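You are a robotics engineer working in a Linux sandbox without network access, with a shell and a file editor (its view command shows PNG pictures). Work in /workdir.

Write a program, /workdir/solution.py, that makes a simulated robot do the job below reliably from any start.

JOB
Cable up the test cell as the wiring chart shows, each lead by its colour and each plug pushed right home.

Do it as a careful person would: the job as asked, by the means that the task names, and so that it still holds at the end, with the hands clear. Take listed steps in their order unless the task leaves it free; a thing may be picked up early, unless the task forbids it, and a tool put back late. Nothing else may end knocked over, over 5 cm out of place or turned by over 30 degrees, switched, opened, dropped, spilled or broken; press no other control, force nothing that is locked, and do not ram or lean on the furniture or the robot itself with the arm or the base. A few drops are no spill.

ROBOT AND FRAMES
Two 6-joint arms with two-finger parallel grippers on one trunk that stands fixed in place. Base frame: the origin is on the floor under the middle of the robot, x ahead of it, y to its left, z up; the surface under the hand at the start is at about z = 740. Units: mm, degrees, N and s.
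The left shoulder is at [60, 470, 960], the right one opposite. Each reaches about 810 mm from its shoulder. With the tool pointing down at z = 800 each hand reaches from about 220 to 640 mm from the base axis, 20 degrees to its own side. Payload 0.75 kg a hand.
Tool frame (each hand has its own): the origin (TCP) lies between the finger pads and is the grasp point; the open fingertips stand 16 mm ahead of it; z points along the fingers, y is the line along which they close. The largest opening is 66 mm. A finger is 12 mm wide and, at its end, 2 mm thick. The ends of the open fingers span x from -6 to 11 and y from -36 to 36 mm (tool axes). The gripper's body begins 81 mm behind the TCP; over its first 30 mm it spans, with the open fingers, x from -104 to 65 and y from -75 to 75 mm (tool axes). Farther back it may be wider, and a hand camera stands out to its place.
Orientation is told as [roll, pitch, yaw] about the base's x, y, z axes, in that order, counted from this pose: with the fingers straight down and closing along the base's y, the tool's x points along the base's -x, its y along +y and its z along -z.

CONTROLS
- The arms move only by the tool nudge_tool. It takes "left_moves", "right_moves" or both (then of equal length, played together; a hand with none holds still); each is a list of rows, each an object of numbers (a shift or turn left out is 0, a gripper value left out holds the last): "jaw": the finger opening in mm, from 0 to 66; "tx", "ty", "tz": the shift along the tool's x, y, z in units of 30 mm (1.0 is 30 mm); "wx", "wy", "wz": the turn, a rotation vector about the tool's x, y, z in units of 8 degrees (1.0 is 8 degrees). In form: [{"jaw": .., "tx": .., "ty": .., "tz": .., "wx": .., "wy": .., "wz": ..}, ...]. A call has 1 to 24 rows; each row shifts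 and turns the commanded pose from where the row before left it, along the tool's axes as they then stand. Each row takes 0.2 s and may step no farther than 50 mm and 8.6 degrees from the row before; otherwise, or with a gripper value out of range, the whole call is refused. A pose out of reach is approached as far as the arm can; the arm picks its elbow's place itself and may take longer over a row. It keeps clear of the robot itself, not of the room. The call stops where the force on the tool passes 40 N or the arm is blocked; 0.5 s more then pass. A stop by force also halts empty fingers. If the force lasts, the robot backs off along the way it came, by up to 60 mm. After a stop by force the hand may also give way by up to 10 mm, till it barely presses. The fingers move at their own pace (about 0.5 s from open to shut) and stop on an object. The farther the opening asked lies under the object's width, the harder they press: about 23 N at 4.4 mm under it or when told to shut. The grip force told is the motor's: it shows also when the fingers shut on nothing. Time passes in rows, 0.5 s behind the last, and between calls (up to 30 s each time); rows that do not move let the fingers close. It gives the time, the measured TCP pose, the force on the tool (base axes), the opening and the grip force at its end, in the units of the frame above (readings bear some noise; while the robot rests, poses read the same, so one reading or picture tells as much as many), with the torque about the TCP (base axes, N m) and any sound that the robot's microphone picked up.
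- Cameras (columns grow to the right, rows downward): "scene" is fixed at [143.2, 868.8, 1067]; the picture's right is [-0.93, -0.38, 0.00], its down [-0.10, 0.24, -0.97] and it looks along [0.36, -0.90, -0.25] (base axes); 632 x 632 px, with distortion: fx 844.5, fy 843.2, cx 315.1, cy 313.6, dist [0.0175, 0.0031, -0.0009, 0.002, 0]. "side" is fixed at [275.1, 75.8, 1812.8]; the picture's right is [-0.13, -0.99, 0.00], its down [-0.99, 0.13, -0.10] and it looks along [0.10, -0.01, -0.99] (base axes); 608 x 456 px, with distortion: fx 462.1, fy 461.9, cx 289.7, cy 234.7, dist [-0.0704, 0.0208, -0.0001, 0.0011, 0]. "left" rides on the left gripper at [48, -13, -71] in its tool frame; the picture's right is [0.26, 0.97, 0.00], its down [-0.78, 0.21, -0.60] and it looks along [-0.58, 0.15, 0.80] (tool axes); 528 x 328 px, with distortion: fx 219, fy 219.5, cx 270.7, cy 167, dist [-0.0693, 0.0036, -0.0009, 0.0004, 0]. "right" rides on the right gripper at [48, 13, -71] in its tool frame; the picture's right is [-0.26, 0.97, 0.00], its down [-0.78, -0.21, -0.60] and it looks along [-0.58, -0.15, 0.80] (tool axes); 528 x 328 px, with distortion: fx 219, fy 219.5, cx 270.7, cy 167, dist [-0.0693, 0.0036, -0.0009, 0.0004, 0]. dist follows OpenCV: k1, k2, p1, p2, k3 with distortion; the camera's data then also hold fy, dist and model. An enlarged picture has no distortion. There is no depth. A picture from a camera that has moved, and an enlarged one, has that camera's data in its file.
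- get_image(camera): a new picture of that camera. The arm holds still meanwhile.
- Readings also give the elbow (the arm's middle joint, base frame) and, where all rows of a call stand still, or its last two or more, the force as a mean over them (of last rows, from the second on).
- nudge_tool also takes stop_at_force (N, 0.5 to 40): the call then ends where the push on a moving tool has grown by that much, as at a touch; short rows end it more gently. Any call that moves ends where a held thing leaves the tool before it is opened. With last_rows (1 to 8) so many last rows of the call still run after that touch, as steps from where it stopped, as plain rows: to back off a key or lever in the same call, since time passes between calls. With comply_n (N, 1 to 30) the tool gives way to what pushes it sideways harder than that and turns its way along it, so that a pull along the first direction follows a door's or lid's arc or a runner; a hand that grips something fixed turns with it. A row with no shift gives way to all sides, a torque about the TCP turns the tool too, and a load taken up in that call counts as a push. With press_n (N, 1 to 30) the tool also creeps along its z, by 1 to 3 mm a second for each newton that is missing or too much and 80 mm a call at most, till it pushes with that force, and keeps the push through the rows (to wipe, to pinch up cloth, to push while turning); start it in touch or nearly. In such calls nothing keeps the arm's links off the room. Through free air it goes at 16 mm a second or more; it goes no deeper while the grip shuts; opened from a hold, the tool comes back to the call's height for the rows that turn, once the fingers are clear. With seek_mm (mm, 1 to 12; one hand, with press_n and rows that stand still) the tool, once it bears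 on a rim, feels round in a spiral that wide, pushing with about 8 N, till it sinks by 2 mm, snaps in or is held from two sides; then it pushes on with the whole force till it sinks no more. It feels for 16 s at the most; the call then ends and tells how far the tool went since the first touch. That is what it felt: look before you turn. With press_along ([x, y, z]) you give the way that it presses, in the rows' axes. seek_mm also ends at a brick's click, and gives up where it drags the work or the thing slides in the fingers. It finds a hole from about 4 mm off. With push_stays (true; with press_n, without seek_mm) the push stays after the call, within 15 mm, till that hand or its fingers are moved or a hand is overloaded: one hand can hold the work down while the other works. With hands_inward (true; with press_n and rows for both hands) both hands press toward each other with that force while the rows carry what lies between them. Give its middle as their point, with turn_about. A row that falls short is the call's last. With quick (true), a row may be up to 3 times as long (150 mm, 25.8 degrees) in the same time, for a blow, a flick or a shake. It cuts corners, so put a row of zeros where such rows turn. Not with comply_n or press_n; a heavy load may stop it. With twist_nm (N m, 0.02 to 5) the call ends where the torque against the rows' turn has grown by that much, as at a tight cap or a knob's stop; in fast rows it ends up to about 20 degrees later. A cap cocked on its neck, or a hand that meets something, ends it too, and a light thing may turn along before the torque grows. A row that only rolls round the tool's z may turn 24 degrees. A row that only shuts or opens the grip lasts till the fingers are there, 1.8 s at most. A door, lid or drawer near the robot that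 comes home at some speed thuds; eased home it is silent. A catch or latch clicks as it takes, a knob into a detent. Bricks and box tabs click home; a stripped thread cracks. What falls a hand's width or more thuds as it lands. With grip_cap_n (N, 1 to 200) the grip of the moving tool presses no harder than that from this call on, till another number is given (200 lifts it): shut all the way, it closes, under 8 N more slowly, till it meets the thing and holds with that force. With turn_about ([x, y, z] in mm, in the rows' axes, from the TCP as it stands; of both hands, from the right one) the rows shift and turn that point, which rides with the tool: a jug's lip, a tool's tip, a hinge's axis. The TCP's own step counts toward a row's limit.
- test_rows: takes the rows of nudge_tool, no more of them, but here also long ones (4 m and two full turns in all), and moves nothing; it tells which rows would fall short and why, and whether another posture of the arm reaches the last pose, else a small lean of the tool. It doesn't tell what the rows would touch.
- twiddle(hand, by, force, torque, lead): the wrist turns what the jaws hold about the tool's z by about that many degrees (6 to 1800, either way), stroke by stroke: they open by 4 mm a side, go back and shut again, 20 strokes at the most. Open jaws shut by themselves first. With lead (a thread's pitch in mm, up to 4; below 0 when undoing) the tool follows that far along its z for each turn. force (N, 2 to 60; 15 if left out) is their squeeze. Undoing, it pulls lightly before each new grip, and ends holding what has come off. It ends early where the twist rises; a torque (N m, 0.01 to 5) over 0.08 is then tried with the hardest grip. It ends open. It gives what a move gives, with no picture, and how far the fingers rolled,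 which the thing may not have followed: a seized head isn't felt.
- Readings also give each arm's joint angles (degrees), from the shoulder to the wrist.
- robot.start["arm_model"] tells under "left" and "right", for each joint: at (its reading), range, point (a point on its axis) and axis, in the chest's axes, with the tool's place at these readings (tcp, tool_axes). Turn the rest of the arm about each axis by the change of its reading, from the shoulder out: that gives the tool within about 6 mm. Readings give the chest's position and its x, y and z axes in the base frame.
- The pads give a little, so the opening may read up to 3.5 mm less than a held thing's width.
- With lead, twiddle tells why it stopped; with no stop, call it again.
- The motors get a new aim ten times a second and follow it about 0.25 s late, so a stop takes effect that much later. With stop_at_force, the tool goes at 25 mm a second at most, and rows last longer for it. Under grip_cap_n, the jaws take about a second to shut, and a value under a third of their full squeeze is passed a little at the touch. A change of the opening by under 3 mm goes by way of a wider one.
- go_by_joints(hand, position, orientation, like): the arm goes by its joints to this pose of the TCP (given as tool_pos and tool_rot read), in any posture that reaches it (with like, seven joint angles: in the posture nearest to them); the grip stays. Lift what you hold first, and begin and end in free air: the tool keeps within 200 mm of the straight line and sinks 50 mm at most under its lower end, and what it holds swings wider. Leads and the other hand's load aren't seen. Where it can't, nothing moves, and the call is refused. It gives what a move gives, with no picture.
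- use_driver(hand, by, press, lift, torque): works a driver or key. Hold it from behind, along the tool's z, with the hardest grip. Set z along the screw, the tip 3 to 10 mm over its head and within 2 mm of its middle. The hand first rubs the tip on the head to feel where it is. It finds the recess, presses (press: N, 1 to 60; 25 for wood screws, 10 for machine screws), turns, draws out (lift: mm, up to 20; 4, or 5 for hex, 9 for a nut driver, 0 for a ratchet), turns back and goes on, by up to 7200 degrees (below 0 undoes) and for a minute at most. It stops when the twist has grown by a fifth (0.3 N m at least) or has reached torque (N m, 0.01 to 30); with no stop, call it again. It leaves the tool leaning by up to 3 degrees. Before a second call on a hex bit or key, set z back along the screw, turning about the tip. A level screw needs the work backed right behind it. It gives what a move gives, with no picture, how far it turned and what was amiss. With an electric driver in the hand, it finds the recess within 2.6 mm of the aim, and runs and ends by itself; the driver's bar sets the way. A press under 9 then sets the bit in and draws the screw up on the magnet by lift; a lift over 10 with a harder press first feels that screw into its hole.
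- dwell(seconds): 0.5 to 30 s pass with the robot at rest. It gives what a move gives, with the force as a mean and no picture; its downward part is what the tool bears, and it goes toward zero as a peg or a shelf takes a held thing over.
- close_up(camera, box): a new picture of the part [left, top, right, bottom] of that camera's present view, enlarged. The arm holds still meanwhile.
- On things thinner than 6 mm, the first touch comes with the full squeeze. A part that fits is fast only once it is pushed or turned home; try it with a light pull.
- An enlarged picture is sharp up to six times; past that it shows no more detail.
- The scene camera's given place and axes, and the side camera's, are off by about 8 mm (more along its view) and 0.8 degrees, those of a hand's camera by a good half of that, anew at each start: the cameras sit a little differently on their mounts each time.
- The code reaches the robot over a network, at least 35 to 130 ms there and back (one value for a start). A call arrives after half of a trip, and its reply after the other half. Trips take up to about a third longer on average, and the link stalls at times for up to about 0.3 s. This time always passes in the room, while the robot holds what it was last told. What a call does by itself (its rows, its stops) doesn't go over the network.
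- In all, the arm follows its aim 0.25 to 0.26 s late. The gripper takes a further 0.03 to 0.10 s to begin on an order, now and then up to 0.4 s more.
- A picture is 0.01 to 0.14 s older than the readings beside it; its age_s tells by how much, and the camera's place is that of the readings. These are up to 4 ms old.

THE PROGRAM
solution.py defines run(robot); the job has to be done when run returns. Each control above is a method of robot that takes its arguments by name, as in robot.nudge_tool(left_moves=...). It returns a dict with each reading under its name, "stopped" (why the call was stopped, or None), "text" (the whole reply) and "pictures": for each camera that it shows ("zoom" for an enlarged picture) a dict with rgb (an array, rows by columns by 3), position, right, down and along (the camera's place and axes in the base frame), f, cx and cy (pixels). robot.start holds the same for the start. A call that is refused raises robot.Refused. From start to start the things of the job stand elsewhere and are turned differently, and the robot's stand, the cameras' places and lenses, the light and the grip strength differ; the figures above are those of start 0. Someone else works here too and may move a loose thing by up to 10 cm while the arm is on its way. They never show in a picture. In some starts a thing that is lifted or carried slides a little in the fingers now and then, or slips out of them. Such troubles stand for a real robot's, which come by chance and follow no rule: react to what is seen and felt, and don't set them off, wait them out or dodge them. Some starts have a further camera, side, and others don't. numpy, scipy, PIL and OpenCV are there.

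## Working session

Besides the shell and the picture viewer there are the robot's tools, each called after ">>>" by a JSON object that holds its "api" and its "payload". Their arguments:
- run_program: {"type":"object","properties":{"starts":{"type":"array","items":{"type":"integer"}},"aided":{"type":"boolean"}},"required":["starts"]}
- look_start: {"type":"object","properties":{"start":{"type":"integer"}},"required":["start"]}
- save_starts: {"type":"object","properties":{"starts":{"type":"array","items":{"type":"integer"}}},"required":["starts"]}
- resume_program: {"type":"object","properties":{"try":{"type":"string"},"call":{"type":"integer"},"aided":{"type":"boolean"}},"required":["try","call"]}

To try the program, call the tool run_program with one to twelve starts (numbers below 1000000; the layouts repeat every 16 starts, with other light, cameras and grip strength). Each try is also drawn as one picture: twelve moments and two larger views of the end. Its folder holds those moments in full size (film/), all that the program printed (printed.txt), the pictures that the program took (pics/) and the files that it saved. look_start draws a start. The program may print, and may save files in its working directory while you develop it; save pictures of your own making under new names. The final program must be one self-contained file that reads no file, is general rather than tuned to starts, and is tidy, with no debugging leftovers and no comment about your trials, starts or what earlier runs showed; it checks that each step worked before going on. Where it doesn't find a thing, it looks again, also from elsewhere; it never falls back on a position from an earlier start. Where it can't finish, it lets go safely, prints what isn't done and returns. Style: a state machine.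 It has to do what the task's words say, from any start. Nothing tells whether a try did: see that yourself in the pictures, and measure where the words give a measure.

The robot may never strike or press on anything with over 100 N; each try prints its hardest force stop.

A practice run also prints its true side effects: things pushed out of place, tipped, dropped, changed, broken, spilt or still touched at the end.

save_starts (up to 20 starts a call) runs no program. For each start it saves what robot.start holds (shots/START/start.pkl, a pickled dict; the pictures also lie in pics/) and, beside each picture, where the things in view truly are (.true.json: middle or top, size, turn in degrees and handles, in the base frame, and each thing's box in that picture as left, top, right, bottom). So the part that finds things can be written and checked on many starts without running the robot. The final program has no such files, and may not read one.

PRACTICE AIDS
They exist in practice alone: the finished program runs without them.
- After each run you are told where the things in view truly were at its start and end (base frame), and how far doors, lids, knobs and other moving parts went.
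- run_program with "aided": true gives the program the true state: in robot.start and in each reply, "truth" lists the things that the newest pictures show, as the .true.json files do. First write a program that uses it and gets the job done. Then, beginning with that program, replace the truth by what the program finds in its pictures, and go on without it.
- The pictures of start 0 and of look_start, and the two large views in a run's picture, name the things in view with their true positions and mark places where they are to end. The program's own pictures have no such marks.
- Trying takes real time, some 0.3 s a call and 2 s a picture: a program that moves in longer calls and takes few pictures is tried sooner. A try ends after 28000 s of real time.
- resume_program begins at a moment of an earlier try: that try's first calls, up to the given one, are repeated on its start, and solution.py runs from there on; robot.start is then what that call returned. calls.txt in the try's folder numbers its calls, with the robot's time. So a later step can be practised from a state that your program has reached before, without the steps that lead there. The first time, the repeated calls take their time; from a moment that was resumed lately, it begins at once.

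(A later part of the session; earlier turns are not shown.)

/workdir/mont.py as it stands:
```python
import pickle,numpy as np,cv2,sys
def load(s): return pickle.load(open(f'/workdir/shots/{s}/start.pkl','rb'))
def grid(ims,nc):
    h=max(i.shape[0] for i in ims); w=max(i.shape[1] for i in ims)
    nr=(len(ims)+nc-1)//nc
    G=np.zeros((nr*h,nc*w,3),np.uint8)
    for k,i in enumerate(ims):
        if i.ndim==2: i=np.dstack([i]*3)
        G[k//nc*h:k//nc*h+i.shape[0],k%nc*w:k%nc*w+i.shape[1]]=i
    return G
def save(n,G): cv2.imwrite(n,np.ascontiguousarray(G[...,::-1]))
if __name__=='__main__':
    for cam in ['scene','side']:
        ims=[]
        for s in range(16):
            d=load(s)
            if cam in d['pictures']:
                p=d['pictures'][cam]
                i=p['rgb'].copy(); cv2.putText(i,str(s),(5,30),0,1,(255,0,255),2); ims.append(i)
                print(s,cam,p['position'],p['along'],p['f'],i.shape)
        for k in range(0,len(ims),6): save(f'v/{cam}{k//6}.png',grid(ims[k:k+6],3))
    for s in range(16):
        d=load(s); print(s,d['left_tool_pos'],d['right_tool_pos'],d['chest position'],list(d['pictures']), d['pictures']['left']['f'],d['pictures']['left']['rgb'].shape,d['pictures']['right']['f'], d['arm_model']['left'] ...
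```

View /workdir/v/m.png

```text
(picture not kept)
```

```bash
cd /workdir; cat > p_geom.py <<'E'
import numpy as np
import cv2
from scipy.spatial.transform import Rotation

# ---------------------------------------------------------------------------------------------
# Poses (4 x 4 matrices, mm) and pictures
# ---------------------------------------------------------------------------------------------


def pose(shift=(0, 0, 0), turn=(0, 0, 0)):
    """A pose from a shift and a rotation vector in degrees."""
    T = np.eye(4)
    T[:3, :3] = cv2.Rodrigues(np.radians(np.array(turn, float)))[0]
    T[:3, 3] = shift
    return T


def inverse(T):
    return np.linalg.inv(T)


def turn_of(T):
    """The rotation vector of a pose, in degrees."""
    return Rotation.from_matrix(T[:3, :3]).as_rotvec(degrees=True)


def twist_of(T):
    return np.r_[T[:3, 3], turn_of(T)]


def heading_of(T):
    return np.degrees(np.arctan2(T[1, 0], T[0, 0]))


def carry(T, points):
    return np.asarray(points, float) @ T[:3, :3].T + T[:3, 3]


def box_corners(xs, ys, zs):
    return np.array([(x, y, z) for x in xs for y in ys for z in zs], float)


class Picture:
    """A picture with its camera's lens and pose."""

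    def __init__(self, data):
        self.rgb = np.ascontiguousarray(data["rgb"])
        self.grey = cv2.cvtColor(self.rgb, cv2.COLOR_RGB2GRAY).astype(np.float32)
        self.size = np.array(self.grey.shape[::-1])
        self.f = data["f"]
        self.K = np.array([[self.f, 0, data["cx"]], [0, data.get("fy", self.f), data["cy"]], [0, 0, 1]])
        self.dist = np.array(data.get("dist", np.zeros(5)), float)
        u, _, v = np.linalg.svd(np.array([data["right"], data["down"], data["along"]], float).T)
        self.pose = pose(data["position"])
        self.pose[:3, :3] = u @ v

    @property
    def eye(self):
        return self.pose[:3, 3]

    def project(self, points):
        local = carry(inverse(self.pose), np.reshape(points, (-1, 3)))
        flat = local[:, :2] / np.maximum(local[:, 2:], 1.0)
        r2 = np.minimum((flat ** 2).sum(1, keepdims=True), 3.0)
        flat = flat * (1 + self.dist[0] * r2 + self.dist[1] * r2 ** 2)
        return flat * np.diag(self.K)[:2] + self.K[:2, 2]

    def rays(self, pixels):
        flat = cv2.undistortPoints(np.reshape(pixels, (-1, 1, 2)).astype(float), self.K, self.dist)[:, 0]
        return np.c_[flat, np.ones(len(flat))] @ self.pose[:3, :3].T

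    def sample(self, image, pixels):
        pixels = pixels.astype(np.float32)
        return cv2.remap(image, pixels[..., 0], pixels[..., 1], cv2.INTER_LINEAR, borderMode=cv2.BORDER_REPLICATE)


def fit_pose(errors, start, prior, spread, rounds=6):
    """The pose that makes errors(pose) small (in units of their noise; outliers lose weight).

    It is held to the prior by spread: six standard deviations, in mm and degrees along the prior's axes.
    Gives the pose and the covariance of these six numbers.
    """
    x = twist_of(inverse(prior) @ start)
    hold = np.diag(1 / np.square(np.array(spread, float)))

    def at(x):
        return prior @ pose(x[:3], x[3:])

    for _ in range(rounds):
        e = errors(at(x))
        J = np.stack([(errors(at(x + 0.01 * d)) - e) / 0.01 for d in np.eye(6)], 1)
        scale = max(2.0, 2.5 * np.median(np.abs(e)))
        weighted = J.T / (1 + (e / scale) ** 2)
        covariance = np.linalg.inv(weighted @ J + hold)
        x = x - covariance @ (weighted @ e + hold @ x)
    return at(x), covariance


def peak_offset(left, middle, right):
    """Where a parabola through three samples peaks, counted from the middle one."""
    return 0.5 * (left - right) / np.minimum(left - 2 * middle + right, -1e-9)

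E
cat > p_face.py <<'E'

# ---------------------------------------------------------------------------------------------
# Device fronts: drawn from their lettering and found by matching that drawing
# ---------------------------------------------------------------------------------------------

# Advance, left edge and right edge of each capital, in hundredths of the letter height.
PLAIN = {"A": (97, 0, 97), "B": (97, 12, 89), "C": (105, 7, 99), "E": (97, 12, 91), "G": (113, 7, 102),
         "H": (105, 12, 93), "I": (40, 13, 27), "K": (97, 12, 95), "L": (81, 12, 76), "M": (121, 12, 109),
         "N": (105, 12, 93), "O": (113, 7, 106), "P": (97, 12, 89), "R": (105, 12, 98), "S": (97, 7, 90),
         "T": (89, 3, 85), "W": (137, 1, 137), " ": (40, 0, 0)}
BOLD = {"A": (105, 4, 101), "B": (105, 10, 98), "E": (97, 10, 91), "L": (89, 10, 84), "N": (105, 10, 95),
        "O": (113, 6, 107), "P": (97, 10, 92), "S": (97, 4, 91), "T": (89, 2, 87), "U": (105, 9, 96),
        "1": (81, 9, 55), "2": (81, 5, 75)}
KERNING = {"TA": -11, "AT": -11, "TO": -3, "P ": -3, "L ": -5}
DRAWN = 12  # pixels per mm of a drawing


def letter_mask(letter, width, height, stroke):
    """A capital of that size in pixels, 0 to 1."""
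    thin = np.zeros((400, 400), np.uint8)
    cv2.putText(thin, letter, (40, 300), cv2.FONT_HERSHEY_SIMPLEX, 10, 255, 1)
    rows, cols = np.nonzero(thin)
    line = np.ones((round(height), round(width)), np.uint8)
    edge = (stroke - 1) / 2
    cols = edge + (cols - cols.min()) / max(np.ptp(cols), 1) * (line.shape[1] - stroke)
    rows = edge + (rows - rows.min()) / np.ptp(rows) * (line.shape[0] - stroke)
    line[rows.round().astype(int), cols.round().astype(int)] = 0
    return np.clip(stroke / 2 + 0.5 - cv2.distanceTransform(line, cv2.DIST_L2, 5), 0, 1)


class Front:
    """The front of a device. Its frame: x into the device, y left, z up, origin in the middle at socket height.

    shades: grey of the housing and of the print. words: (text, font, middle y, base line z, height).
    sockets: name -> (y, kind).
    """

    def __init__(self, width, shades, words, sockets):
        self.width, self.sockets = width, sockets
        self.half = np.array([width / 2, 36.0])
        self.drawing = np.full(np.round(2 * DRAWN * self.half[::-1]).astype(int), shades[0], np.float32)
        self.marks = []  # (y, z, half width, half height) of the pieces that are matched one by one
        for word in words:
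            self._write(*word, shades[1])
        for y, kind in sockets.values():
            self._draw_socket(y, kind)
        self.marks = np.array(self.marks)

    def _paint(self, mask, y, z, shade):
        middle = (self.half - (y, z)) * DRAWN - np.array(mask.shape[::-1]) / 2
        cover = cv2.warpAffine(mask.astype(np.float32), np.c_[np.eye(2), middle], self.drawing.shape[::-1])
        self.drawing += cover * (shade - self.drawing)

    def _write(self, text, font, y, z, height, shade):
        steps = [font[c][0] + KERNING.get(text[i:i + 2], 0) for i, c in enumerate(text)]
        starts = np.cumsum([0] + steps[:-1]) - sum(steps) / 2
        stroke = (0.2 if font is BOLD else 0.125) * height
        for letter, start in zip(text, starts):
            left, right = (start + np.array(font[letter][1:])) * height / 100
            if right > left:
                place = (y - (left + right) / 2, z + height / 2)
                self._paint(letter_mask(letter, *(DRAWN * np.array([right - left, height, stroke]))), *place, shade)
                self.marks.append((*place, max(right - left, 0.6 * height) / 2 + 0.8, height / 2 + 1.0))

    def _draw_socket(self, y, kind):
        width, height = SOCKET_SIZE[kind]
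        u, v = np.abs(np.mgrid[-150:151, -150:151][::-1]) / DRAWN
        outside = np.hypot(u, v) - width / 2 if kind == "round" else np.maximum(u - width / 2, v - height / 2)
        self._paint(np.clip(0.5 - (outside - SOCKET_RIM / 2) * DRAWN, 0, 1), y, 0, 140)
        self._paint(np.clip(0.5 - (outside + SOCKET_RIM / 2) * DRAWN, 0, 1), y, 0, 25)
        for side in (-1, 1):
            for level in (-1, 1):
                self.marks.append((y + side * width / 3, level * height / 3, width / 6 + 1.5, height / 6 + 1.5))

    def outline(self):
        return box_corners([0], [-self.half[0], self.half[0]], [-self.half[1], self.half[1]])

    def _scaled(self, scale, blur):
        """The drawing at that many pixels per mm, with its middle pixel on the origin."""
        soft = cv2.GaussianBlur(self.drawing, (0, 0), blur * DRAWN)
        reach = np.floor(self.half * scale).astype(int)
        back = np.c_[np.eye(2) * DRAWN / scale, (self.half - reach / scale) * DRAWN - 0.5]
        return cv2.warpAffine(soft, back, 2 * reach + 1, flags=cv2.WARP_INVERSE_MAP | cv2.INTER_LINEAR,
                              borderMode=cv2.BORDER_REPLICATE), reach

    @staticmethod
    def _head_on(picture, grey, T, scale, reach):
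        """An enlarged picture, redrawn as a head-on view of the plane of a front at T."""
        local = inverse(picture.pose) @ T
        grid = np.array([[-1 / scale, 0, reach[0] / scale], [0, -1 / scale, reach[1] / scale], [0, 0, 1]])
        return cv2.warpPerspective(grey, picture.K @ local[:3, 1:] @ grid, 2 * np.asarray(reach) + 1,
                                   flags=cv2.WARP_INVERSE_MAP | cv2.INTER_LINEAR, borderMode=cv2.BORDER_REPLICATE)

    def search(self, picture, guess, slack, headings=(0,)):
        """The best match of the whole front within slack (mm along x, y, z) of the guess, and its score."""
        def detail(image):
            image = np.log(image + 15)
            return cv2.GaussianBlur(image, (0, 0), 0.8) - cv2.GaussianBlur(image, (0, 0), 4)

        drawing, reach = self._scaled(1, 0.5)
        drawing = detail(drawing)[4:-4, 4:-4]
        margin = np.array(slack[1:], int)
        distance = np.linalg.norm(guess[:3, 3] - picture.eye)
        grey = cv2.GaussianBlur(picture.grey, (0, 0), max(0.3, 0.4 * picture.f / distance))
        steps = int(np.ceil(slack[0] / (0.035 * distance)))
        best = (-1, guess)
        for depth in np.linspace(-slack[0], slack[0], 2 * steps + 1):
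            for heading in headings:
                for roll in (-6, -3, 0, 3, 6):
                    T = guess @ pose((depth, 0, 0), (0, 0, heading)) @ pose(turn=(roll, 0, 0))
                    view = detail(self._head_on(picture, grey, T, 1, reach - 4 + margin))
                    _, score, _, at = cv2.minMaxLoc(cv2.matchTemplate(view, drawing, cv2.TM_CCOEFF_NORMED))
                    if score > best[0]:
                        best = (score, T @ pose((0, *(margin - at))))
        return best[1], best[0]

    def match(self, picture, T, slack):
        """The marks that show within slack mm of where T puts them: their numbers and their pixels."""
        sharpness = picture.f / np.linalg.norm(T[:3, 3] - picture.eye)
        scale = min(1.3 * sharpness, 6.0, 25 / slack)
        blur = max(0.7 / scale, 0.06 * slack)
        drawing, reach = self._scaled(scale, np.hypot(blur, 0.6 / sharpness))
        room = int(np.ceil(slack * scale)) + 1
        grey = cv2.GaussianBlur(picture.grey, (0, 0), blur * sharpness)
        view = self._head_on(picture, grey, T, scale, reach + room)
        shown = picture.project(carry(T, np.c_[np.zeros(len(self.marks)), self.marks[:, :2]]))
        numbers, places = [], []
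        for n in np.nonzero(((shown > 4) & (shown < picture.size - 4)).all(1))[0]:
            mark = self.marks[n]
            low = np.maximum(np.round(reach - (mark[:2] + mark[2:]) * scale), 0).astype(int)
            high = np.minimum(np.round(reach - (mark[:2] - mark[2:]) * scale), 2 * reach).astype(int) + 1
            piece = drawing[low[1]:high[1], low[0]:high[0]]
            around = view[low[1]:high[1] + 2 * room, low[0]:high[0] + 2 * room]
            scores = cv2.matchTemplate(around, piece, cv2.TM_CCOEFF_NORMED)
            _, score, _, (col, row) = cv2.minMaxLoc(scores)
            if score < 0.72 or not (0 < col < 2 * room and 0 < row < 2 * room):
                continue
            if around[row:row + piece.shape[0], col:col + piece.shape[1]].std() < 0.15 * piece.std():
                continue
            shift = (col + peak_offset(*scores[row, col - 1:col + 2]), row + peak_offset(*scores[row - 1:row + 2, col]))
            numbers.append(n)
            places.append((0, *(mark[:2] - (np.array(shift) - room) / scale)))
        return np.array(numbers, int), picture.project(carry(T, np.reshape(places, (-1, 3))))

    def refine(self, pictures, guess, spread, slacks=(4, 2, 1, 0.7), about=0.0):
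        """The pose that fits the marks in pictures from one place, and the marks that agree with it.

        The guess is held with that spread about the point of the front at y = about.
        """
        T = guess
        pivot = pose((0, about, 0))
        for slack in slacks:
            found = [(picture, *self.match(picture, T, slack)) for picture in pictures]
            numbers = np.concatenate([n for _, n, _ in found])
            if len(numbers) < 3:
                return T, numbers[:0]

            def errors(P):
                noise = 0.08 / np.linalg.norm(P[:3, 3] - pictures[0].eye)
                return np.concatenate([
                    (picture.project(carry(P, np.c_[np.zeros(len(n)), self.marks[n, :2] - (about, 0)])) - pixels).ravel()
                    / np.hypot(noise * picture.f, 0.15) for picture, n, pixels in found])

            T = fit_pose(errors, T @ pivot, guess @ pivot, spread)[0] @ inverse(pivot)
        return T, np.unique(numbers[np.hypot(*errors(T @ pivot).reshape(-1, 2).T) < 3.5])

E
cat > dev.py <<'E'
import json,pickle,glob,sys
for f in ('p_geom.py','p_face.py'): exec(open('/workdir/'+f).read())
from mont import grid,save
np.set_printoptions(linewidth=200,suppress=True,precision=2)
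def lp(f):
    p=json.load(open(f[:-4]+'.json')); p['rgb']=cv2.imread(f)[...,::-1].copy(); return Picture(p)
def rp(run,n): return lp(glob.glob(f'/workdir/runs/{run:03d}_*/pics/{n:03d}_*.png')[0])
E
cat > faces3.py <<'E'
from dev import *
import dev, base
from scipy.optimize import least_squares
dev.SOCKET_SIZE={'round':(9.3,9.3),'usb':(12.7,5.9),'lan':(12.3,8.1)}; dev.SOCKET_RIM=0.7
# provisional, in the controller's provisional scale
k=dict(stop=9.3/10.6,enable=9.3/10.8,ctrl=1,cam=12.7/15.0,sw=12.3/10.9)
def W(name,text,font,x0,x1,yb,yt,ox,oy):
    h=(yb-yt)/6*k[name]; steps=[font[c][0]+KERNING.get(text[i:i+2],0) for i,c in enumerate(text)]
    ink=(sum(steps[:-1])+font[text[-1]][2]-font[text[0]][1])/100
    h2=(x1-x0)/6*k[name]/ink
    c=(x0-ox)/6*k[name]+(sum(steps)/2-font[text[0]][1])/100*h2
    return [text,font,-c,(oy-(yb+yt)/2)/6*k[name]-h2/2,h2]
D={'stop':(70,(130,25),[W('stop','STOP',BOLD,133,410,159,88,271,271),W('stop','STOP STATION',PLAIN,68,471,460,420,271,271)],{'STOP':[0,'round']}),
'enable':(70,(170,25),[W('enable','ENABLE',BOLD,667,954,149,100,810,271),W('enable','ENABLING SWITCH',PLAIN,597,1020,455,423,810,271)],{'ENABLE':[0,'round']}),
'ctrl':(208,(40,200),[W('ctrl','ENABLE',BOLD,118,360,722,679,690,821),W('ctrl','STOP',BOLD,414,647,730,669,690,821),W('ctrl','LAN',BOLD,759,936,730,667,690,821),W('ctrl','USB',BOLD,1050,1230,728,667,690,821),W('ctrl','CELL CONTROLLER',PLAIN,346,1033,988,936,690,821)],{'ENABLE':[75,'round'],'STOP':[26.5,'round'],'LAN':[-26.5,'lan'],'USB':[-75,'usb']}),
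'cam':(62,(90,200),[W('cam','USB',BOLD,1241,1455,158,85,1349,268),W('cam','CELL CAMERA',PLAIN,1162,1538,457,418,1349,268)],{'USB':[0,'usb']}),
'sw':(112,(55,200),[['1',BOLD,28,15.2,10.3],['2',BOLD,-28,15.2,10.3],['NETWORK SWITCH',PLAIN,0,-27.2,7.6]],{'1':[28,'lan'],'2':[-28,'lan']})}
guess0={'stop':(595,290,-10),'enable':(575,175,-10),'ctrl':(545,0,-10),'cam':(515,-200,-10),'sw':(495,-320,-10)}
views={'stop':[(4,2),(4,4),(2,19)],'enable':[(4,7),(4,9),(3,13),(2,19)],'ctrl':[(4,n) for n in(11,13,16,18,22,24,26,28)],'cam':[(4,31),(4,33),(4,37),(3,41)],'sw':[(4,35),(4,37),(2,28),(3,44)]}
if __name__=='__main__':
  res={};ims=[]
  for name,d in D.items():
    print(name,[(w[0],np.round(w[2:],2).tolist()) for w in d[2]])
    F=Front(*d); g=guess0[name]; G=pose((g[0],g[1],775),(0,0,g[2])); res[name]=[]
    for v in views[name]:
        p=rp(*v); T,s=F.search(p,G,(50,50,45)); T2,n=F.refine([p],T,(20,20,20,5,5,5))
        print(' ',v,round(s,2),len(n),len(F.marks),twist_of(T2))
        if len(n)>8: res[name].append((v,T2))
    p=rp(*res[name][0][0]);dr,reach=F._scaled(5,.1); im=F._head_on(p,p.grey,res[name][0][1],5,reach)
    nz=lambda a:np.clip((a-a.mean())/a.std()*45+110,0,255).astype(np.uint8)
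    ims.append(np.dstack([nz(dr),nz(im),nz(im)]))
  pickle.dump(res,open('fposes.pkl','wb'))
  save('v/m.png',grid([np.hstack([ims[0],ims[1],ims[3],ims[4]]),ims[2]],1))
E
time python3 faces3.py
```

```text
stop [('STOP', [-0.13, 16.29, 10.55]), ('STOP STATION', [0.07, -27.6, 5.78])]
  (4, 2) 0.89 19 19 [568.4  301.96 792.06  -0.02   0.41 -12.17]
  (4, 4) 0.89 19 19 [572.42 311.55 793.91   1.11  -0.39 -10.57]
  (2, 19) 0.67 15 19 [570.39 312.64 792.32   1.87   0.15 -10.47]
enable [('ENABLE', [0.07, 17.49, 7.08]), ('ENABLING SWITCH', [0.22, -26.4, 4.59])]
  (4, 7) 0.93 24 24 [544.   178.33 795.49   0.26  -0.74 -11.26]
  (4, 9) 0.92 24 24 [547.9  184.99 796.84   1.15  -1.02 -10.1 ]
  (3, 13) 0.39 16 24 [548.74 181.28 790.55   0.99   0.42 -10.45]
  (2, 19) 0.71 23 24 [546.92 194.51 789.74   2.03   0.48  -9.86]
ctrl [('ENABLE', [75.31, 16.62, 6.93]), ('STOP', [26.53, 15.19, 10.11]), ('LAN', [-26.25, 15.13, 10.57]), ('USB', [-74.9, 15.43, 10.31]), ('CELL CONTROLLER', [0.08, -27.65, 8.3])]
  (4, 11) 0.73 34 46 [509.21 -16.3  799.39   0.81  -2.14  -9.83]
  (4, 13) 0.57 37 46 [513.38 -12.59 800.07   1.61  -1.76  -8.98]
  (4, 16) 0.52 21 46 [507.77 -11.57 796.38   0.86  -0.68  -9.67]
  (4, 18) 0.46 22 46 [513.89  -6.11 798.87   1.49  -1.07  -9.28]
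  (4, 22) 0.79 34 46 [512.34 -17.01 787.68   2.93  -0.65 -11.59]
  (4, 24) 0.76 36 46 [507.45 -12.66 788.33   2.01   0.57 -12.34]
  (4, 26) 0.8 28 46 [514.36 -24.31 790.89   2.88  -1.27 -11.58]
  (4, 28) 0.72 30 46 [511.61 -21.63 791.59   1.96  -0.04 -12.48]
cam [('USB', [0.24, 15.48, 10.38]), ('CELL CAMERA', [0.04, -26.53, 5.23])]
  (4, 31) 0.88 16 17 [ 487.19 -210.52  791.84    3.29   -1.58  -10.53]
  (4, 33) 0.89 15 17 [ 483.46 -211.49  791.4     2.25   -0.62  -12.01]
  (4, 37) 0.89 15 17 [ 491.6  -224.5   796.32    2.22   -0.43  -12.31]
  (3, 41) 0.47 14 17 [ 497.25 -212.7   787.06    2.83   -1.33  -11.51]
sw [('1', [28.0, 15.2, 10.3]), ('2', [-28.0, 15.2, 10.3]), ('NETWORK SWITCH', [0.0, -27.2, 7.6])]
  (4, 35) 0.61 6 23 [ 464.94 -346.57  793.92    2.93    0.71  -13.52]
  (4, 37) 0.72 5 23 [ 460.46 -349.7   793.1     1.42    1.01  -14.8 ]
  (2, 28) 0.62 13 23 [ 454.53 -334.05  789.95    1.19    0.61  -11.87]
  (3, 44) 0.59 9 23 [ 464.71 -350.32  791.58    3.04   -2.44   -9.93]
real	0m5.834s
user	0m5.917s
sys	0m0.350s
```

View /workdir/v/m.png

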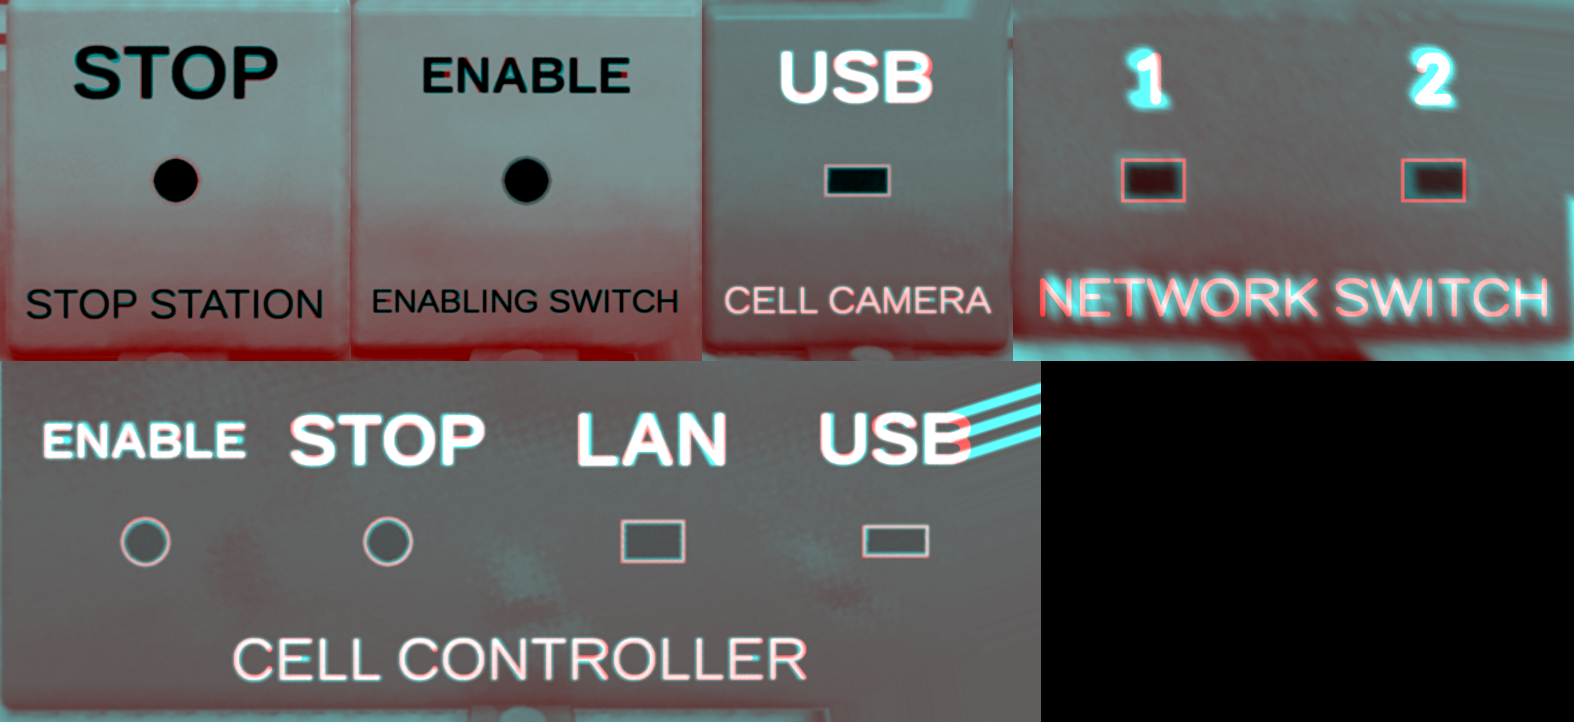

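```bash
cd /workdir; cat > faces4.py <<'E'
from faces3 import *
Fs={n:Front(*d) for n,d in D.items()}
def tri(ps,uvs):
    A=np.zeros((3,3));b=np.zeros(3)
    for p,uv in zip(ps,uvs):
        d=p.rays(uv)[0]; d/=np.linalg.norm(d); M=np.eye(3)-np.outer(d,d); A+=M;b+=M@p.eye
    return np.linalg.solve(A,b)
def sc(x,y,k): return np.array([(x%528+.5)*k-.5,(y%328+.5)*k-.5])
a=632/328;b=456/328
P={n:rp(7,n) for n in range(1,7)}
pts={'stop':(1,(55,103),4,(1773,243)),'enable':(1,(138,165),4,(1841,136)),'cEN':(2,(587,115),5,(213,540)),'cST':(2,(626,143),5,(236,504)),'cLAN':(2,(672,179),5,(258,468)),'cUSB':(2,(721,215),5,(276,439)),'cam':(3,(1138,130),6,(753,514)),'sw1':(3,(1255,217),6,(786,461)),'sw2':(3,(1338,280),6,(803,433))}
X={}
for k,(i,u,j,v) in pts.items(): X[k]=tri([P[i],P[j]],[sc(*u,a),sc(*v,b)]); print(k,X[k])
print(np.linalg.norm(X['cEN']-X['cUSB']),np.linalg.norm(X['sw1']-X['sw2']))
for name,c,ns in(('stop',X['stop'],(1,4)),('enable',X['enable'],(1,4)),('ctrl',(X['cEN']+X['cUSB'])/2,(2,5)),('cam',X['cam'],(3,6)),('sw',(X['sw1']+X['sw2'])/2,(3,))):
    for n in ns:
        p=P[n];best=(0,)
        for s in np.arange(1.0,1.25,.03):
            G=pose(p.eye+(c-p.eye)/s,(0,0,-12)); T,scv=Fs[name].search(p,G,(0,10,10),(-4,-2,0,2,4))
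            if scv>best[0]: best=(scv,T)
        T,m=Fs[name].refine([p],best[1],(20,20,20,2,2,3))
        print(name,n,round(best[0],2),len(m),'scale',np.linalg.norm(c-p.eye)/np.linalg.norm(T[:3,3]-p.eye),turn_of(T))
E
python3 faces4.py
```

```text
stop [576.05 335.79 787.85]
enable [558.26 207.18 786.08]
cEN [542.48  89.04 783.67]
cST [534.84  34.18 783.27]
cLAN [526.38 -26.08 782.59]
cUSB [519.24 -81.01 781.77]
cam [ 504.28 -194.5   779.35]
sw1 [ 488.75 -308.15  778.22]
sw2 [ 479.11 -373.71  778.31]
171.6430639866478 66.26021511612844
stop 1 0.86 17 scale 1.0927637774568364 [ 0.55 -0.32 -8.2 ]
stop 4 0.89 16 scale 1.051995307236347 [ 0.46  0.31 -7.92]
enable 1 0.85 20 scale 1.1193863273897564 [ 0.59 -0.32 -8.11]
enable 4 0.83 22 scale 1.0837132588352052 [ 0.51  0.36 -7.98]
ctrl 2 0.73 33 scale 1.149967799920275 [ 0.76 -0.3  -8.11]
ctrl 5 0.84 34 scale 1.1204658006861077 [ 0.43  0.03 -7.95]
cam 3 0.82 17 scale 1.136763088417616 [ 0.59 -0.28 -8.16]
cam 6 0.66 7 scale 1.1012095796429158 [ 0.78  1.2  -7.47]
sw 3 0.73 8 scale 1.164376221196881 [ 0.34 -0.41 -8.51]
```

```bash
cd /workdir; sed -i 's/^from scipy.spatial.transform import Rotation/from scipy.spatial import ConvexHull\nfrom scipy.spatial.transform import Rotation/' p_geom.py; cat > p_plug.py <<'E'

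# ---------------------------------------------------------------------------------------------
# Plugs: a few convex parts whose outline is fitted to a picture
# ---------------------------------------------------------------------------------------------


def tint(picture, colour):
    """How strongly each pixel shows a lead's colour."""
    mix = {"red": (1, -1, 0), "green": (-1, 1, 0), "yellow": (0.3, 0.7, -1), "white": (0.3, 0.4, 0.3)}[colour]
    return picture.rgb.astype(np.float32) @ np.array(mix, np.float32)


class Solid:
    """A convex part, given by its corners."""

    def __init__(self, corners):
        self.corners = np.array(corners, float)
        self.planes = np.unique(ConvexHull(self.corners).equations.round(5), axis=0)

    def meets(self, eye, points, reach=1.0, margin=0.0):
        """Which rays from the eye meet the part before they are reach times as long as the way to the points."""
        room = margin - (self.planes[:, :3] @ eye + self.planes[:, 3])
        rate = (points - eye) @ self.planes[:, :3].T
        cross = room / np.where(np.abs(rate) < 1e-9, 1e-9, rate)
        enter = np.where(rate < 0, cross, 0).max(1)
        leave = np.where(rate >= 0, cross, reach).min(1)
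        return enter < np.minimum(leave, reach)

    def outline(self, eye, spacing):
        """Points along the part's silhouette as seen from the eye, and the silhouette's direction there."""
        sight = self.corners.mean(0) - eye
        across = np.linalg.svd(sight[None])[2][1:]
        rays = self.corners - eye
        flat = rays @ across.T / (rays @ sight)[:, None] * (sight @ sight)
        order = cv2.convexHull(flat.astype(np.float32), returnPoints=False)[:, 0]
        order = np.r_[order, order[0]]
        run = np.r_[0, np.cumsum(np.linalg.norm(np.diff(flat[order], axis=0), axis=1))]
        marks = np.arange(spacing / 2, run[-1], spacing)
        side = np.searchsorted(run, marks) - 1
        ways = np.diff(self.corners[order], axis=0)[side]
        points = self.corners[order][side] + ways * ((marks - run[side]) / np.diff(run)[side])[:, None]
        return points, ways / np.linalg.norm(ways, axis=1, keepdims=True)


def prism(section, back, front, bevel=0.0):
    """A prism along x over the corners (y, z) of a section, its edges rounded off."""
    section = np.array(section, float)
    if not bevel:
        return Solid([(x, *p) for x in (back, front) for p in section])
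    core = section * (1 - bevel / np.abs(section).max(0))
    ball = [(np.sin(a), np.cos(a) * np.cos(b), np.cos(a) * np.sin(b))
            for a in np.radians([-90, -45, 0, 45, 90]) for b in np.radians(np.arange(0, 360, 30))]
    points = np.array([(x, *p) for x in (back + bevel, front - bevel) for p in core])
    points = np.unique((points[:, None] + bevel * np.array(ball)).reshape(-1, 3).round(6), axis=0)
    return Solid(points[ConvexHull(points).vertices])


def oblong(width, height):
    return [(y * width / 2, z * height / 2) for y in (-1, 1) for z in (-1, 1)]


def polygon(radius, sides):
    angles = 2 * np.pi * np.arange(sides) / sides
    return radius * np.c_[np.sin(angles), np.cos(angles)]


class Plug:
    """A plug's shape. Its frame: x toward the nose, z up as it lies, origin on the shoulder behind the nose."""

    def __init__(self, kind, width, height, nose, length, collar, bevel, boot):
        self.kind, self.width, self.height, self.length = kind, width, height, length
        self.nose_length = nose[0]
        self.grip = np.array([-(length + collar) / 2, 0, 0])
        section = polygon(1, 6) * (width / np.sqrt(3), height / 2) if kind == "round" else oblong(width, height)
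        self.body = prism(section, -length, -collar + (bevel if collar else 0) * 0, bevel)
        self.boot = Solid([(x, *p) for x, r in ((-length, boot[1]), (-length - boot[0], boot[2])) for p in polygon(r, 20)])
        self.nose = prism(polygon(nose[1] / 2, 20) if kind == "round" else oblong(*nose[1:]), 0, nose[0])
        self.cord = prism(polygon(boot[2] + 0.6, 8), -length - boot[0] - 25, -length - boot[0] + 0.5)
        self.bare = [self.nose] + ([prism(section, -collar, 0)] if collar else [])

    def outline(self, eye, spacing, hiders=()):
        """Visible outline points in the plug's frame: places, directions, part middles and whether they are coloured."""
        coloured = [self.body, self.boot]
        found = []
        for part in coloured + self.bare:
            points, ways = part.outline(eye, spacing)
            shown = np.ones(len(points), bool)
            for other in coloured + self.bare + [self.cord]:
                if other is part:
                    continue
                if part in coloured and other in self.bare:
                    shown &= ~other.meets(eye, points, 0.999, -0.3)
                elif part in coloured or other in self.bare:
                    shown &= ~other.meets(eye, points, 3.0, 0.3)
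                else:
                    shown &= ~other.meets(eye, points, 3.0, 0.6)
            for hider, T in hiders:
                shown &= ~hider.meets(carry(T, eye), carry(T, points))
            found.append((points[shown], ways[shown], np.tile(part.corners.mean(0), (shown.sum(), 1)),
                          np.full(shown.sum(), part in coloured)))
        return [np.concatenate(column) for column in zip(*found)]

    def edges(self, picture, colour, T, slack, hiders=()):
        """The picture's edges within slack mm of the outline at T: model points, pixels, normals and noise."""
        eye = carry(inverse(T), picture.eye)
        points, ways, middles, coloured = self.outline(eye, 0.7, [(h, inverse(H) @ T) for h, H in hiders])
        sharpness = picture.f / np.linalg.norm(eye)
        pixels = picture.project(carry(T, points))
        along = picture.project(carry(T, points + 0.1 * ways)) - pixels
        along /= np.maximum(np.linalg.norm(along, axis=1, keepdims=True), 1e-9)
        normals = along[:, ::-1] * (1, -1)
        normals *= np.sign(((pixels - picture.project(carry(T, middles))) * normals).sum(1))[:, None]
        step = max(0.5, slack * sharpness / 24)
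        count = int(np.ceil(max(slack * sharpness, 2.0) / step))
        offsets = np.arange(-count - 2, count + 3) * step
        grid = pixels[:, None] + offsets[:, None] * normals[:, None]
        blur = max(0.7, step)
        slopes = []
        for image in (tint(picture, colour), picture.grey):
            image = cv2.GaussianBlur(image, (0, 0), blur)
            profile = sum(picture.sample(image, grid + k * along[:, None]) for k in (-blur, 0, blur)) / 3
            slopes.append((profile[:, :-2] - profile[:, 2:]) / (2 * step) * blur)
        slope = np.where(coloured[:, None], slopes[0], np.abs(slopes[1]))
        inner = slope[:, 1:-1]
        peaks = np.where((inner >= slope[:, :-2]) & (inner > slope[:, 2:]), inner, 0)
        best = (peaks * (1 - 0.5 * (offsets[2:-2] / offsets[-2]) ** 2)).argmax(1)
        rows = np.arange(len(best))
        strength = peaks[rows, best]
        shift = offsets[2 + best] + step * peak_offset(*(slope[rows, best + k] for k in range(3)))
        good = (strength > 1.5) & ((pixels > 3) & (pixels < picture.size - 4)).all(1)
        noise = np.hypot(0.07 * sharpness, 0.3 + 3 / np.maximum(strength, 1)) * np.where(coloured, 1, 2)
        return points[good], (pixels + shift[:, None] * normals)[good], normals[good], noise[good], len(points)

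    def refine(self, colour, pictures, guess, spread, slacks=(4, 3, 2, 1, 0.6), hiders=(), prior=None):
        """The pose whose outline fits the pictures, and the share of the outline that lies on an edge."""
        T = guess
        for slack in slacks:
            found = [(picture, *self.edges(picture, colour, T, slack, hiders)) for picture in pictures]
            if sum(len(f[1]) for f in found) < 12:
                return guess, 0.0

            def errors(P):
                return np.concatenate([((picture.project(carry(P, points)) - pixels) * normals).sum(1) / noise
                                       for picture, points, pixels, normals, noise, _ in found])

            T = fit_pose(errors, T, guess if prior is None else prior, spread, 4)[0]
        return T, (np.abs(errors(T)) < 2.5).sum() / sum(f[-1] for f in found)

E
sed -i "s/('p_geom.py','p_face.py')/('p_geom.py','p_face.py','p_plug.py')/" dev.py
cat >> dev.py <<'E'
def drawplug(p,P,T,hiders=(),col=None,k=2,crop=None):
    im=cv2.resize(p.rgb,None,fx=k,fy=k,interpolation=cv2.INTER_CUBIC)
    pts,_,_,c=P.outline(carry(inverse(T),p.eye),.7,[(h,inverse(H)@T) for h,H in hiders])
    uv=(p.project(carry(T,pts))+.5)*k-.5
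    for u,cc in zip(uv,c): cv2.circle(im,tuple((u*16).astype(int)),14,(0,255,255) if cc else (255,0,255),-1,cv2.LINE_AA,4)
    if crop:
        c=((uv.min(0)+uv.max(0))/2).astype(int); im=cv2.getRectSubPix(im,crop,tuple(map(float,c)))
    return im[::-1,::-1] if p.size[1]==328 else im
E
cat > plugs1.py <<'E'
from dev import *
from scipy.optimize import least_squares
SH={'round':[13,15,11,9,9,28,7.5,.6,10,4.5,3.2],'usb':[17,12,12,12,4.5,27,0,1.5,10,4.5,3.2],'lan':[15,12,13,11.7,7,27,0,1.5,10,4.5,3.2]}
def mk(k,s): return Plug(k,s[0],s[1],s[2:5],s[5],s[6],s[7],s[8:11])
# run, picture, colour, body middle in the montage tile, yaw
Vs={'round':[(7,13,'red',(1823,490),-23),(7,17,'red',(295,795),-23),(7,20,'red',(815,797),-23),(7,9,'red',(1425,520),-23),(6,3,'green',(250,170),-24),(6,8,'green',(787,120),-24),(6,22,'green',(250,452),-24)],
'usb':[(7,30,'white',(1834,810),-18),(7,34,'white',(236,1143),-18),(7,37,'white',(774,1126),-18),(7,27,'white',(1444,775),-19),(6,38,'white',(808,816),-16),(6,42,'white',(1292,791),-16)],
'lan':[(7,45,'yellow',(1843,1141),-38),(7,49,'yellow',(244,1483),-38),(7,53,'yellow',(779,1454),-38),(7,42,'yellow',(1455,1105),-38),(6,68,'yellow',(1344,1443),-38),(6,73,'yellow',(261,1754),-38),(6,86,'yellow',(1320,1750),-38)]}
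if __name__=='__main__':
  ims=[]
  for k,vs in Vs.items():
    s=np.array(SH[k],float);P=mk(k,s);Ts=[];ps=[]
    for run,n,col,(x,y),yaw in vs:
        p=rp(run,n);r=p.rays([527-x%528,327-y%328])[0];best=(-1,)
        for dz in(-12,0,12):
            X=p.eye+r*(747+dz-p.eye[2])/r[2]
            T,q=P.refine(col,[p],pose(X,(0,0,yaw))@pose(-P.grip),(20,20,20,4,4,10),(4,4,3,2,1.5,1))
            if q>best[0]: best=(q,T)
        Ts.append(best[1]);ps.append(p)
    free=[1,2,3,5,7,8,9,10]+([6] if k=='round' else [4])
    for it in range(8):
        P=mk(k,s);rows=[];E=[];N=len(vs);qs=[]
        for i,(v,p) in enumerate(zip(vs,ps)):
            Ts[i],q=P.refine(v[2],[p],Ts[i],(20,20,20,10,10,10),(1.5,1) if it<4 else (.7,));T=Ts[i];qs.append(q)
            pts,px,nr,noise,_=P.edges(p,v[2],T,1.5 if it<4 else .7)
            f=lambda T,pts:((p.project(carry(T,pts))-px)*nr).sum(1)/noise
            e=f(T,pts);J=np.zeros((len(e),6*N+len(free)))
            for j,d in enumerate(np.eye(6)): J[:,6*i+j]=(f(T@pose(.01*d[:3],.01*d[3:]),pts)-e)/.01
            eye=carry(inverse(T),p.eye)
            def sd(Pm):
                # signed distance of the found pixels to the nearest part outline
                out=[]
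                for part in [Pm.body,Pm.boot]+Pm.bare:
                    h=cv2.convexHull(p.project(carry(T,part.corners)).astype(np.float32))
                    out.append([cv2.pointPolygonTest(h,tuple(map(float,u)),True) for u in p.project(carry(T,pts))])
                return np.array(out)
            d0=sd(P);w=np.abs(d0).argmin(0);ar=np.arange(len(w))
            for j,a in enumerate(free):
                s2=s.copy();s2[a]+=.05;J[:,6*N+j]=(sd(mk(k,s2))[w,ar]-d0[w,ar])/.05/noise
            rows.append(J);E.append(e)
        J=np.vstack(rows);e=np.concatenate(E);Wt=J.T/(1+(e/2)**2)
        dx=-np.linalg.solve(Wt@J+np.eye(J.shape[1])*.3,Wt@e)
        s[free]+=dx[6*N:]
        for i in range(N): Ts[i]=Ts[i]@pose(dx[6*i:6*i+3],dx[6*i+3:6*i+6])
    print(k,s,np.round(qs,2),'total',s[2]+s[5]+s[8]);P=mk(k,s)
    for T in Ts: print('   ',twist_of(T))
    ims+=[drawplug(ps[i],P,Ts[i],k=2,crop=(600,480)) for i in (0,1,-1)]
  save('v/m.png',grid(ims,3))
E
time python3 plugs1.py
```

```text
round [13.   15.31 10.68  8.22  9.   27.89  7.92  0.64  9.97  4.43  2.92] [0.93 1.   0.98 0.99 0.95 0.97 0.99] total 48.540505658336286
    [517.95 325.22 744.57   0.83  -0.45 -23.09]
    [510.12 317.58 745.51   1.04   1.41 -23.79]
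    [513.53 319.77 744.19  -3.05   1.9  -23.25]
    [482.19 242.71 743.6    2.21  -1.45 -22.68]
    [479.67  80.41 744.45   3.2   -0.32 -24.95]
    [479.4   78.55 744.23   3.11  -0.13 -25.19]
    [479.92  77.14 744.3    5.32  -1.19 -25.19]
usb [17.   11.95 10.69 11.73  4.83 27.95  0.    1.87  8.03  4.44  3.21] [1.   0.99 0.99 0.99 1.   1.  ] total 46.670906595911156
    [ 445.24 -113.67  744.4    -0.14    3.19  -18.23]
    [ 440.25 -119.88  744.35   -2.77   -0.39  -17.84]
    [ 442.4  -118.46  746.83    2.31   -1.09  -17.74]
    [ 418.44 -199.98  746.03   -1.49    0.2   -18.17]
    [ 458.2  -102.51  744.18    0.62    1.12  -21.08]
    [ 459.99 -102.85  744.83    0.76    0.93  -21.06]
lan [15.   11.62 12.07 11.3   6.39 28.    0.    1.82  9.92  4.44  2.95] [1. 1. 1. 1. 1. 1. 1.] total 49.98672215169413
    [ 409.8  -260.36  746.23    0.21   -1.28  -37.43]
    [ 401.32 -264.76  743.86   -0.13   -0.43  -37.19]
    [ 406.07 -262.92  746.96   -0.57   -0.66  -37.33]
    [ 354.78 -332.22  746.1     0.38   -2.21  -37.17]
    [ 418.71 -247.69  743.72   -1.96    0.79  -42.98]
    [ 420.57 -248.1   743.98   -1.15    0.85  -42.98]
    [ 421.41 -247.89  744.26   -0.52    0.22  -42.93]
real	0m10.406s
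user	0m12.700s
sys	0m0.160s
```

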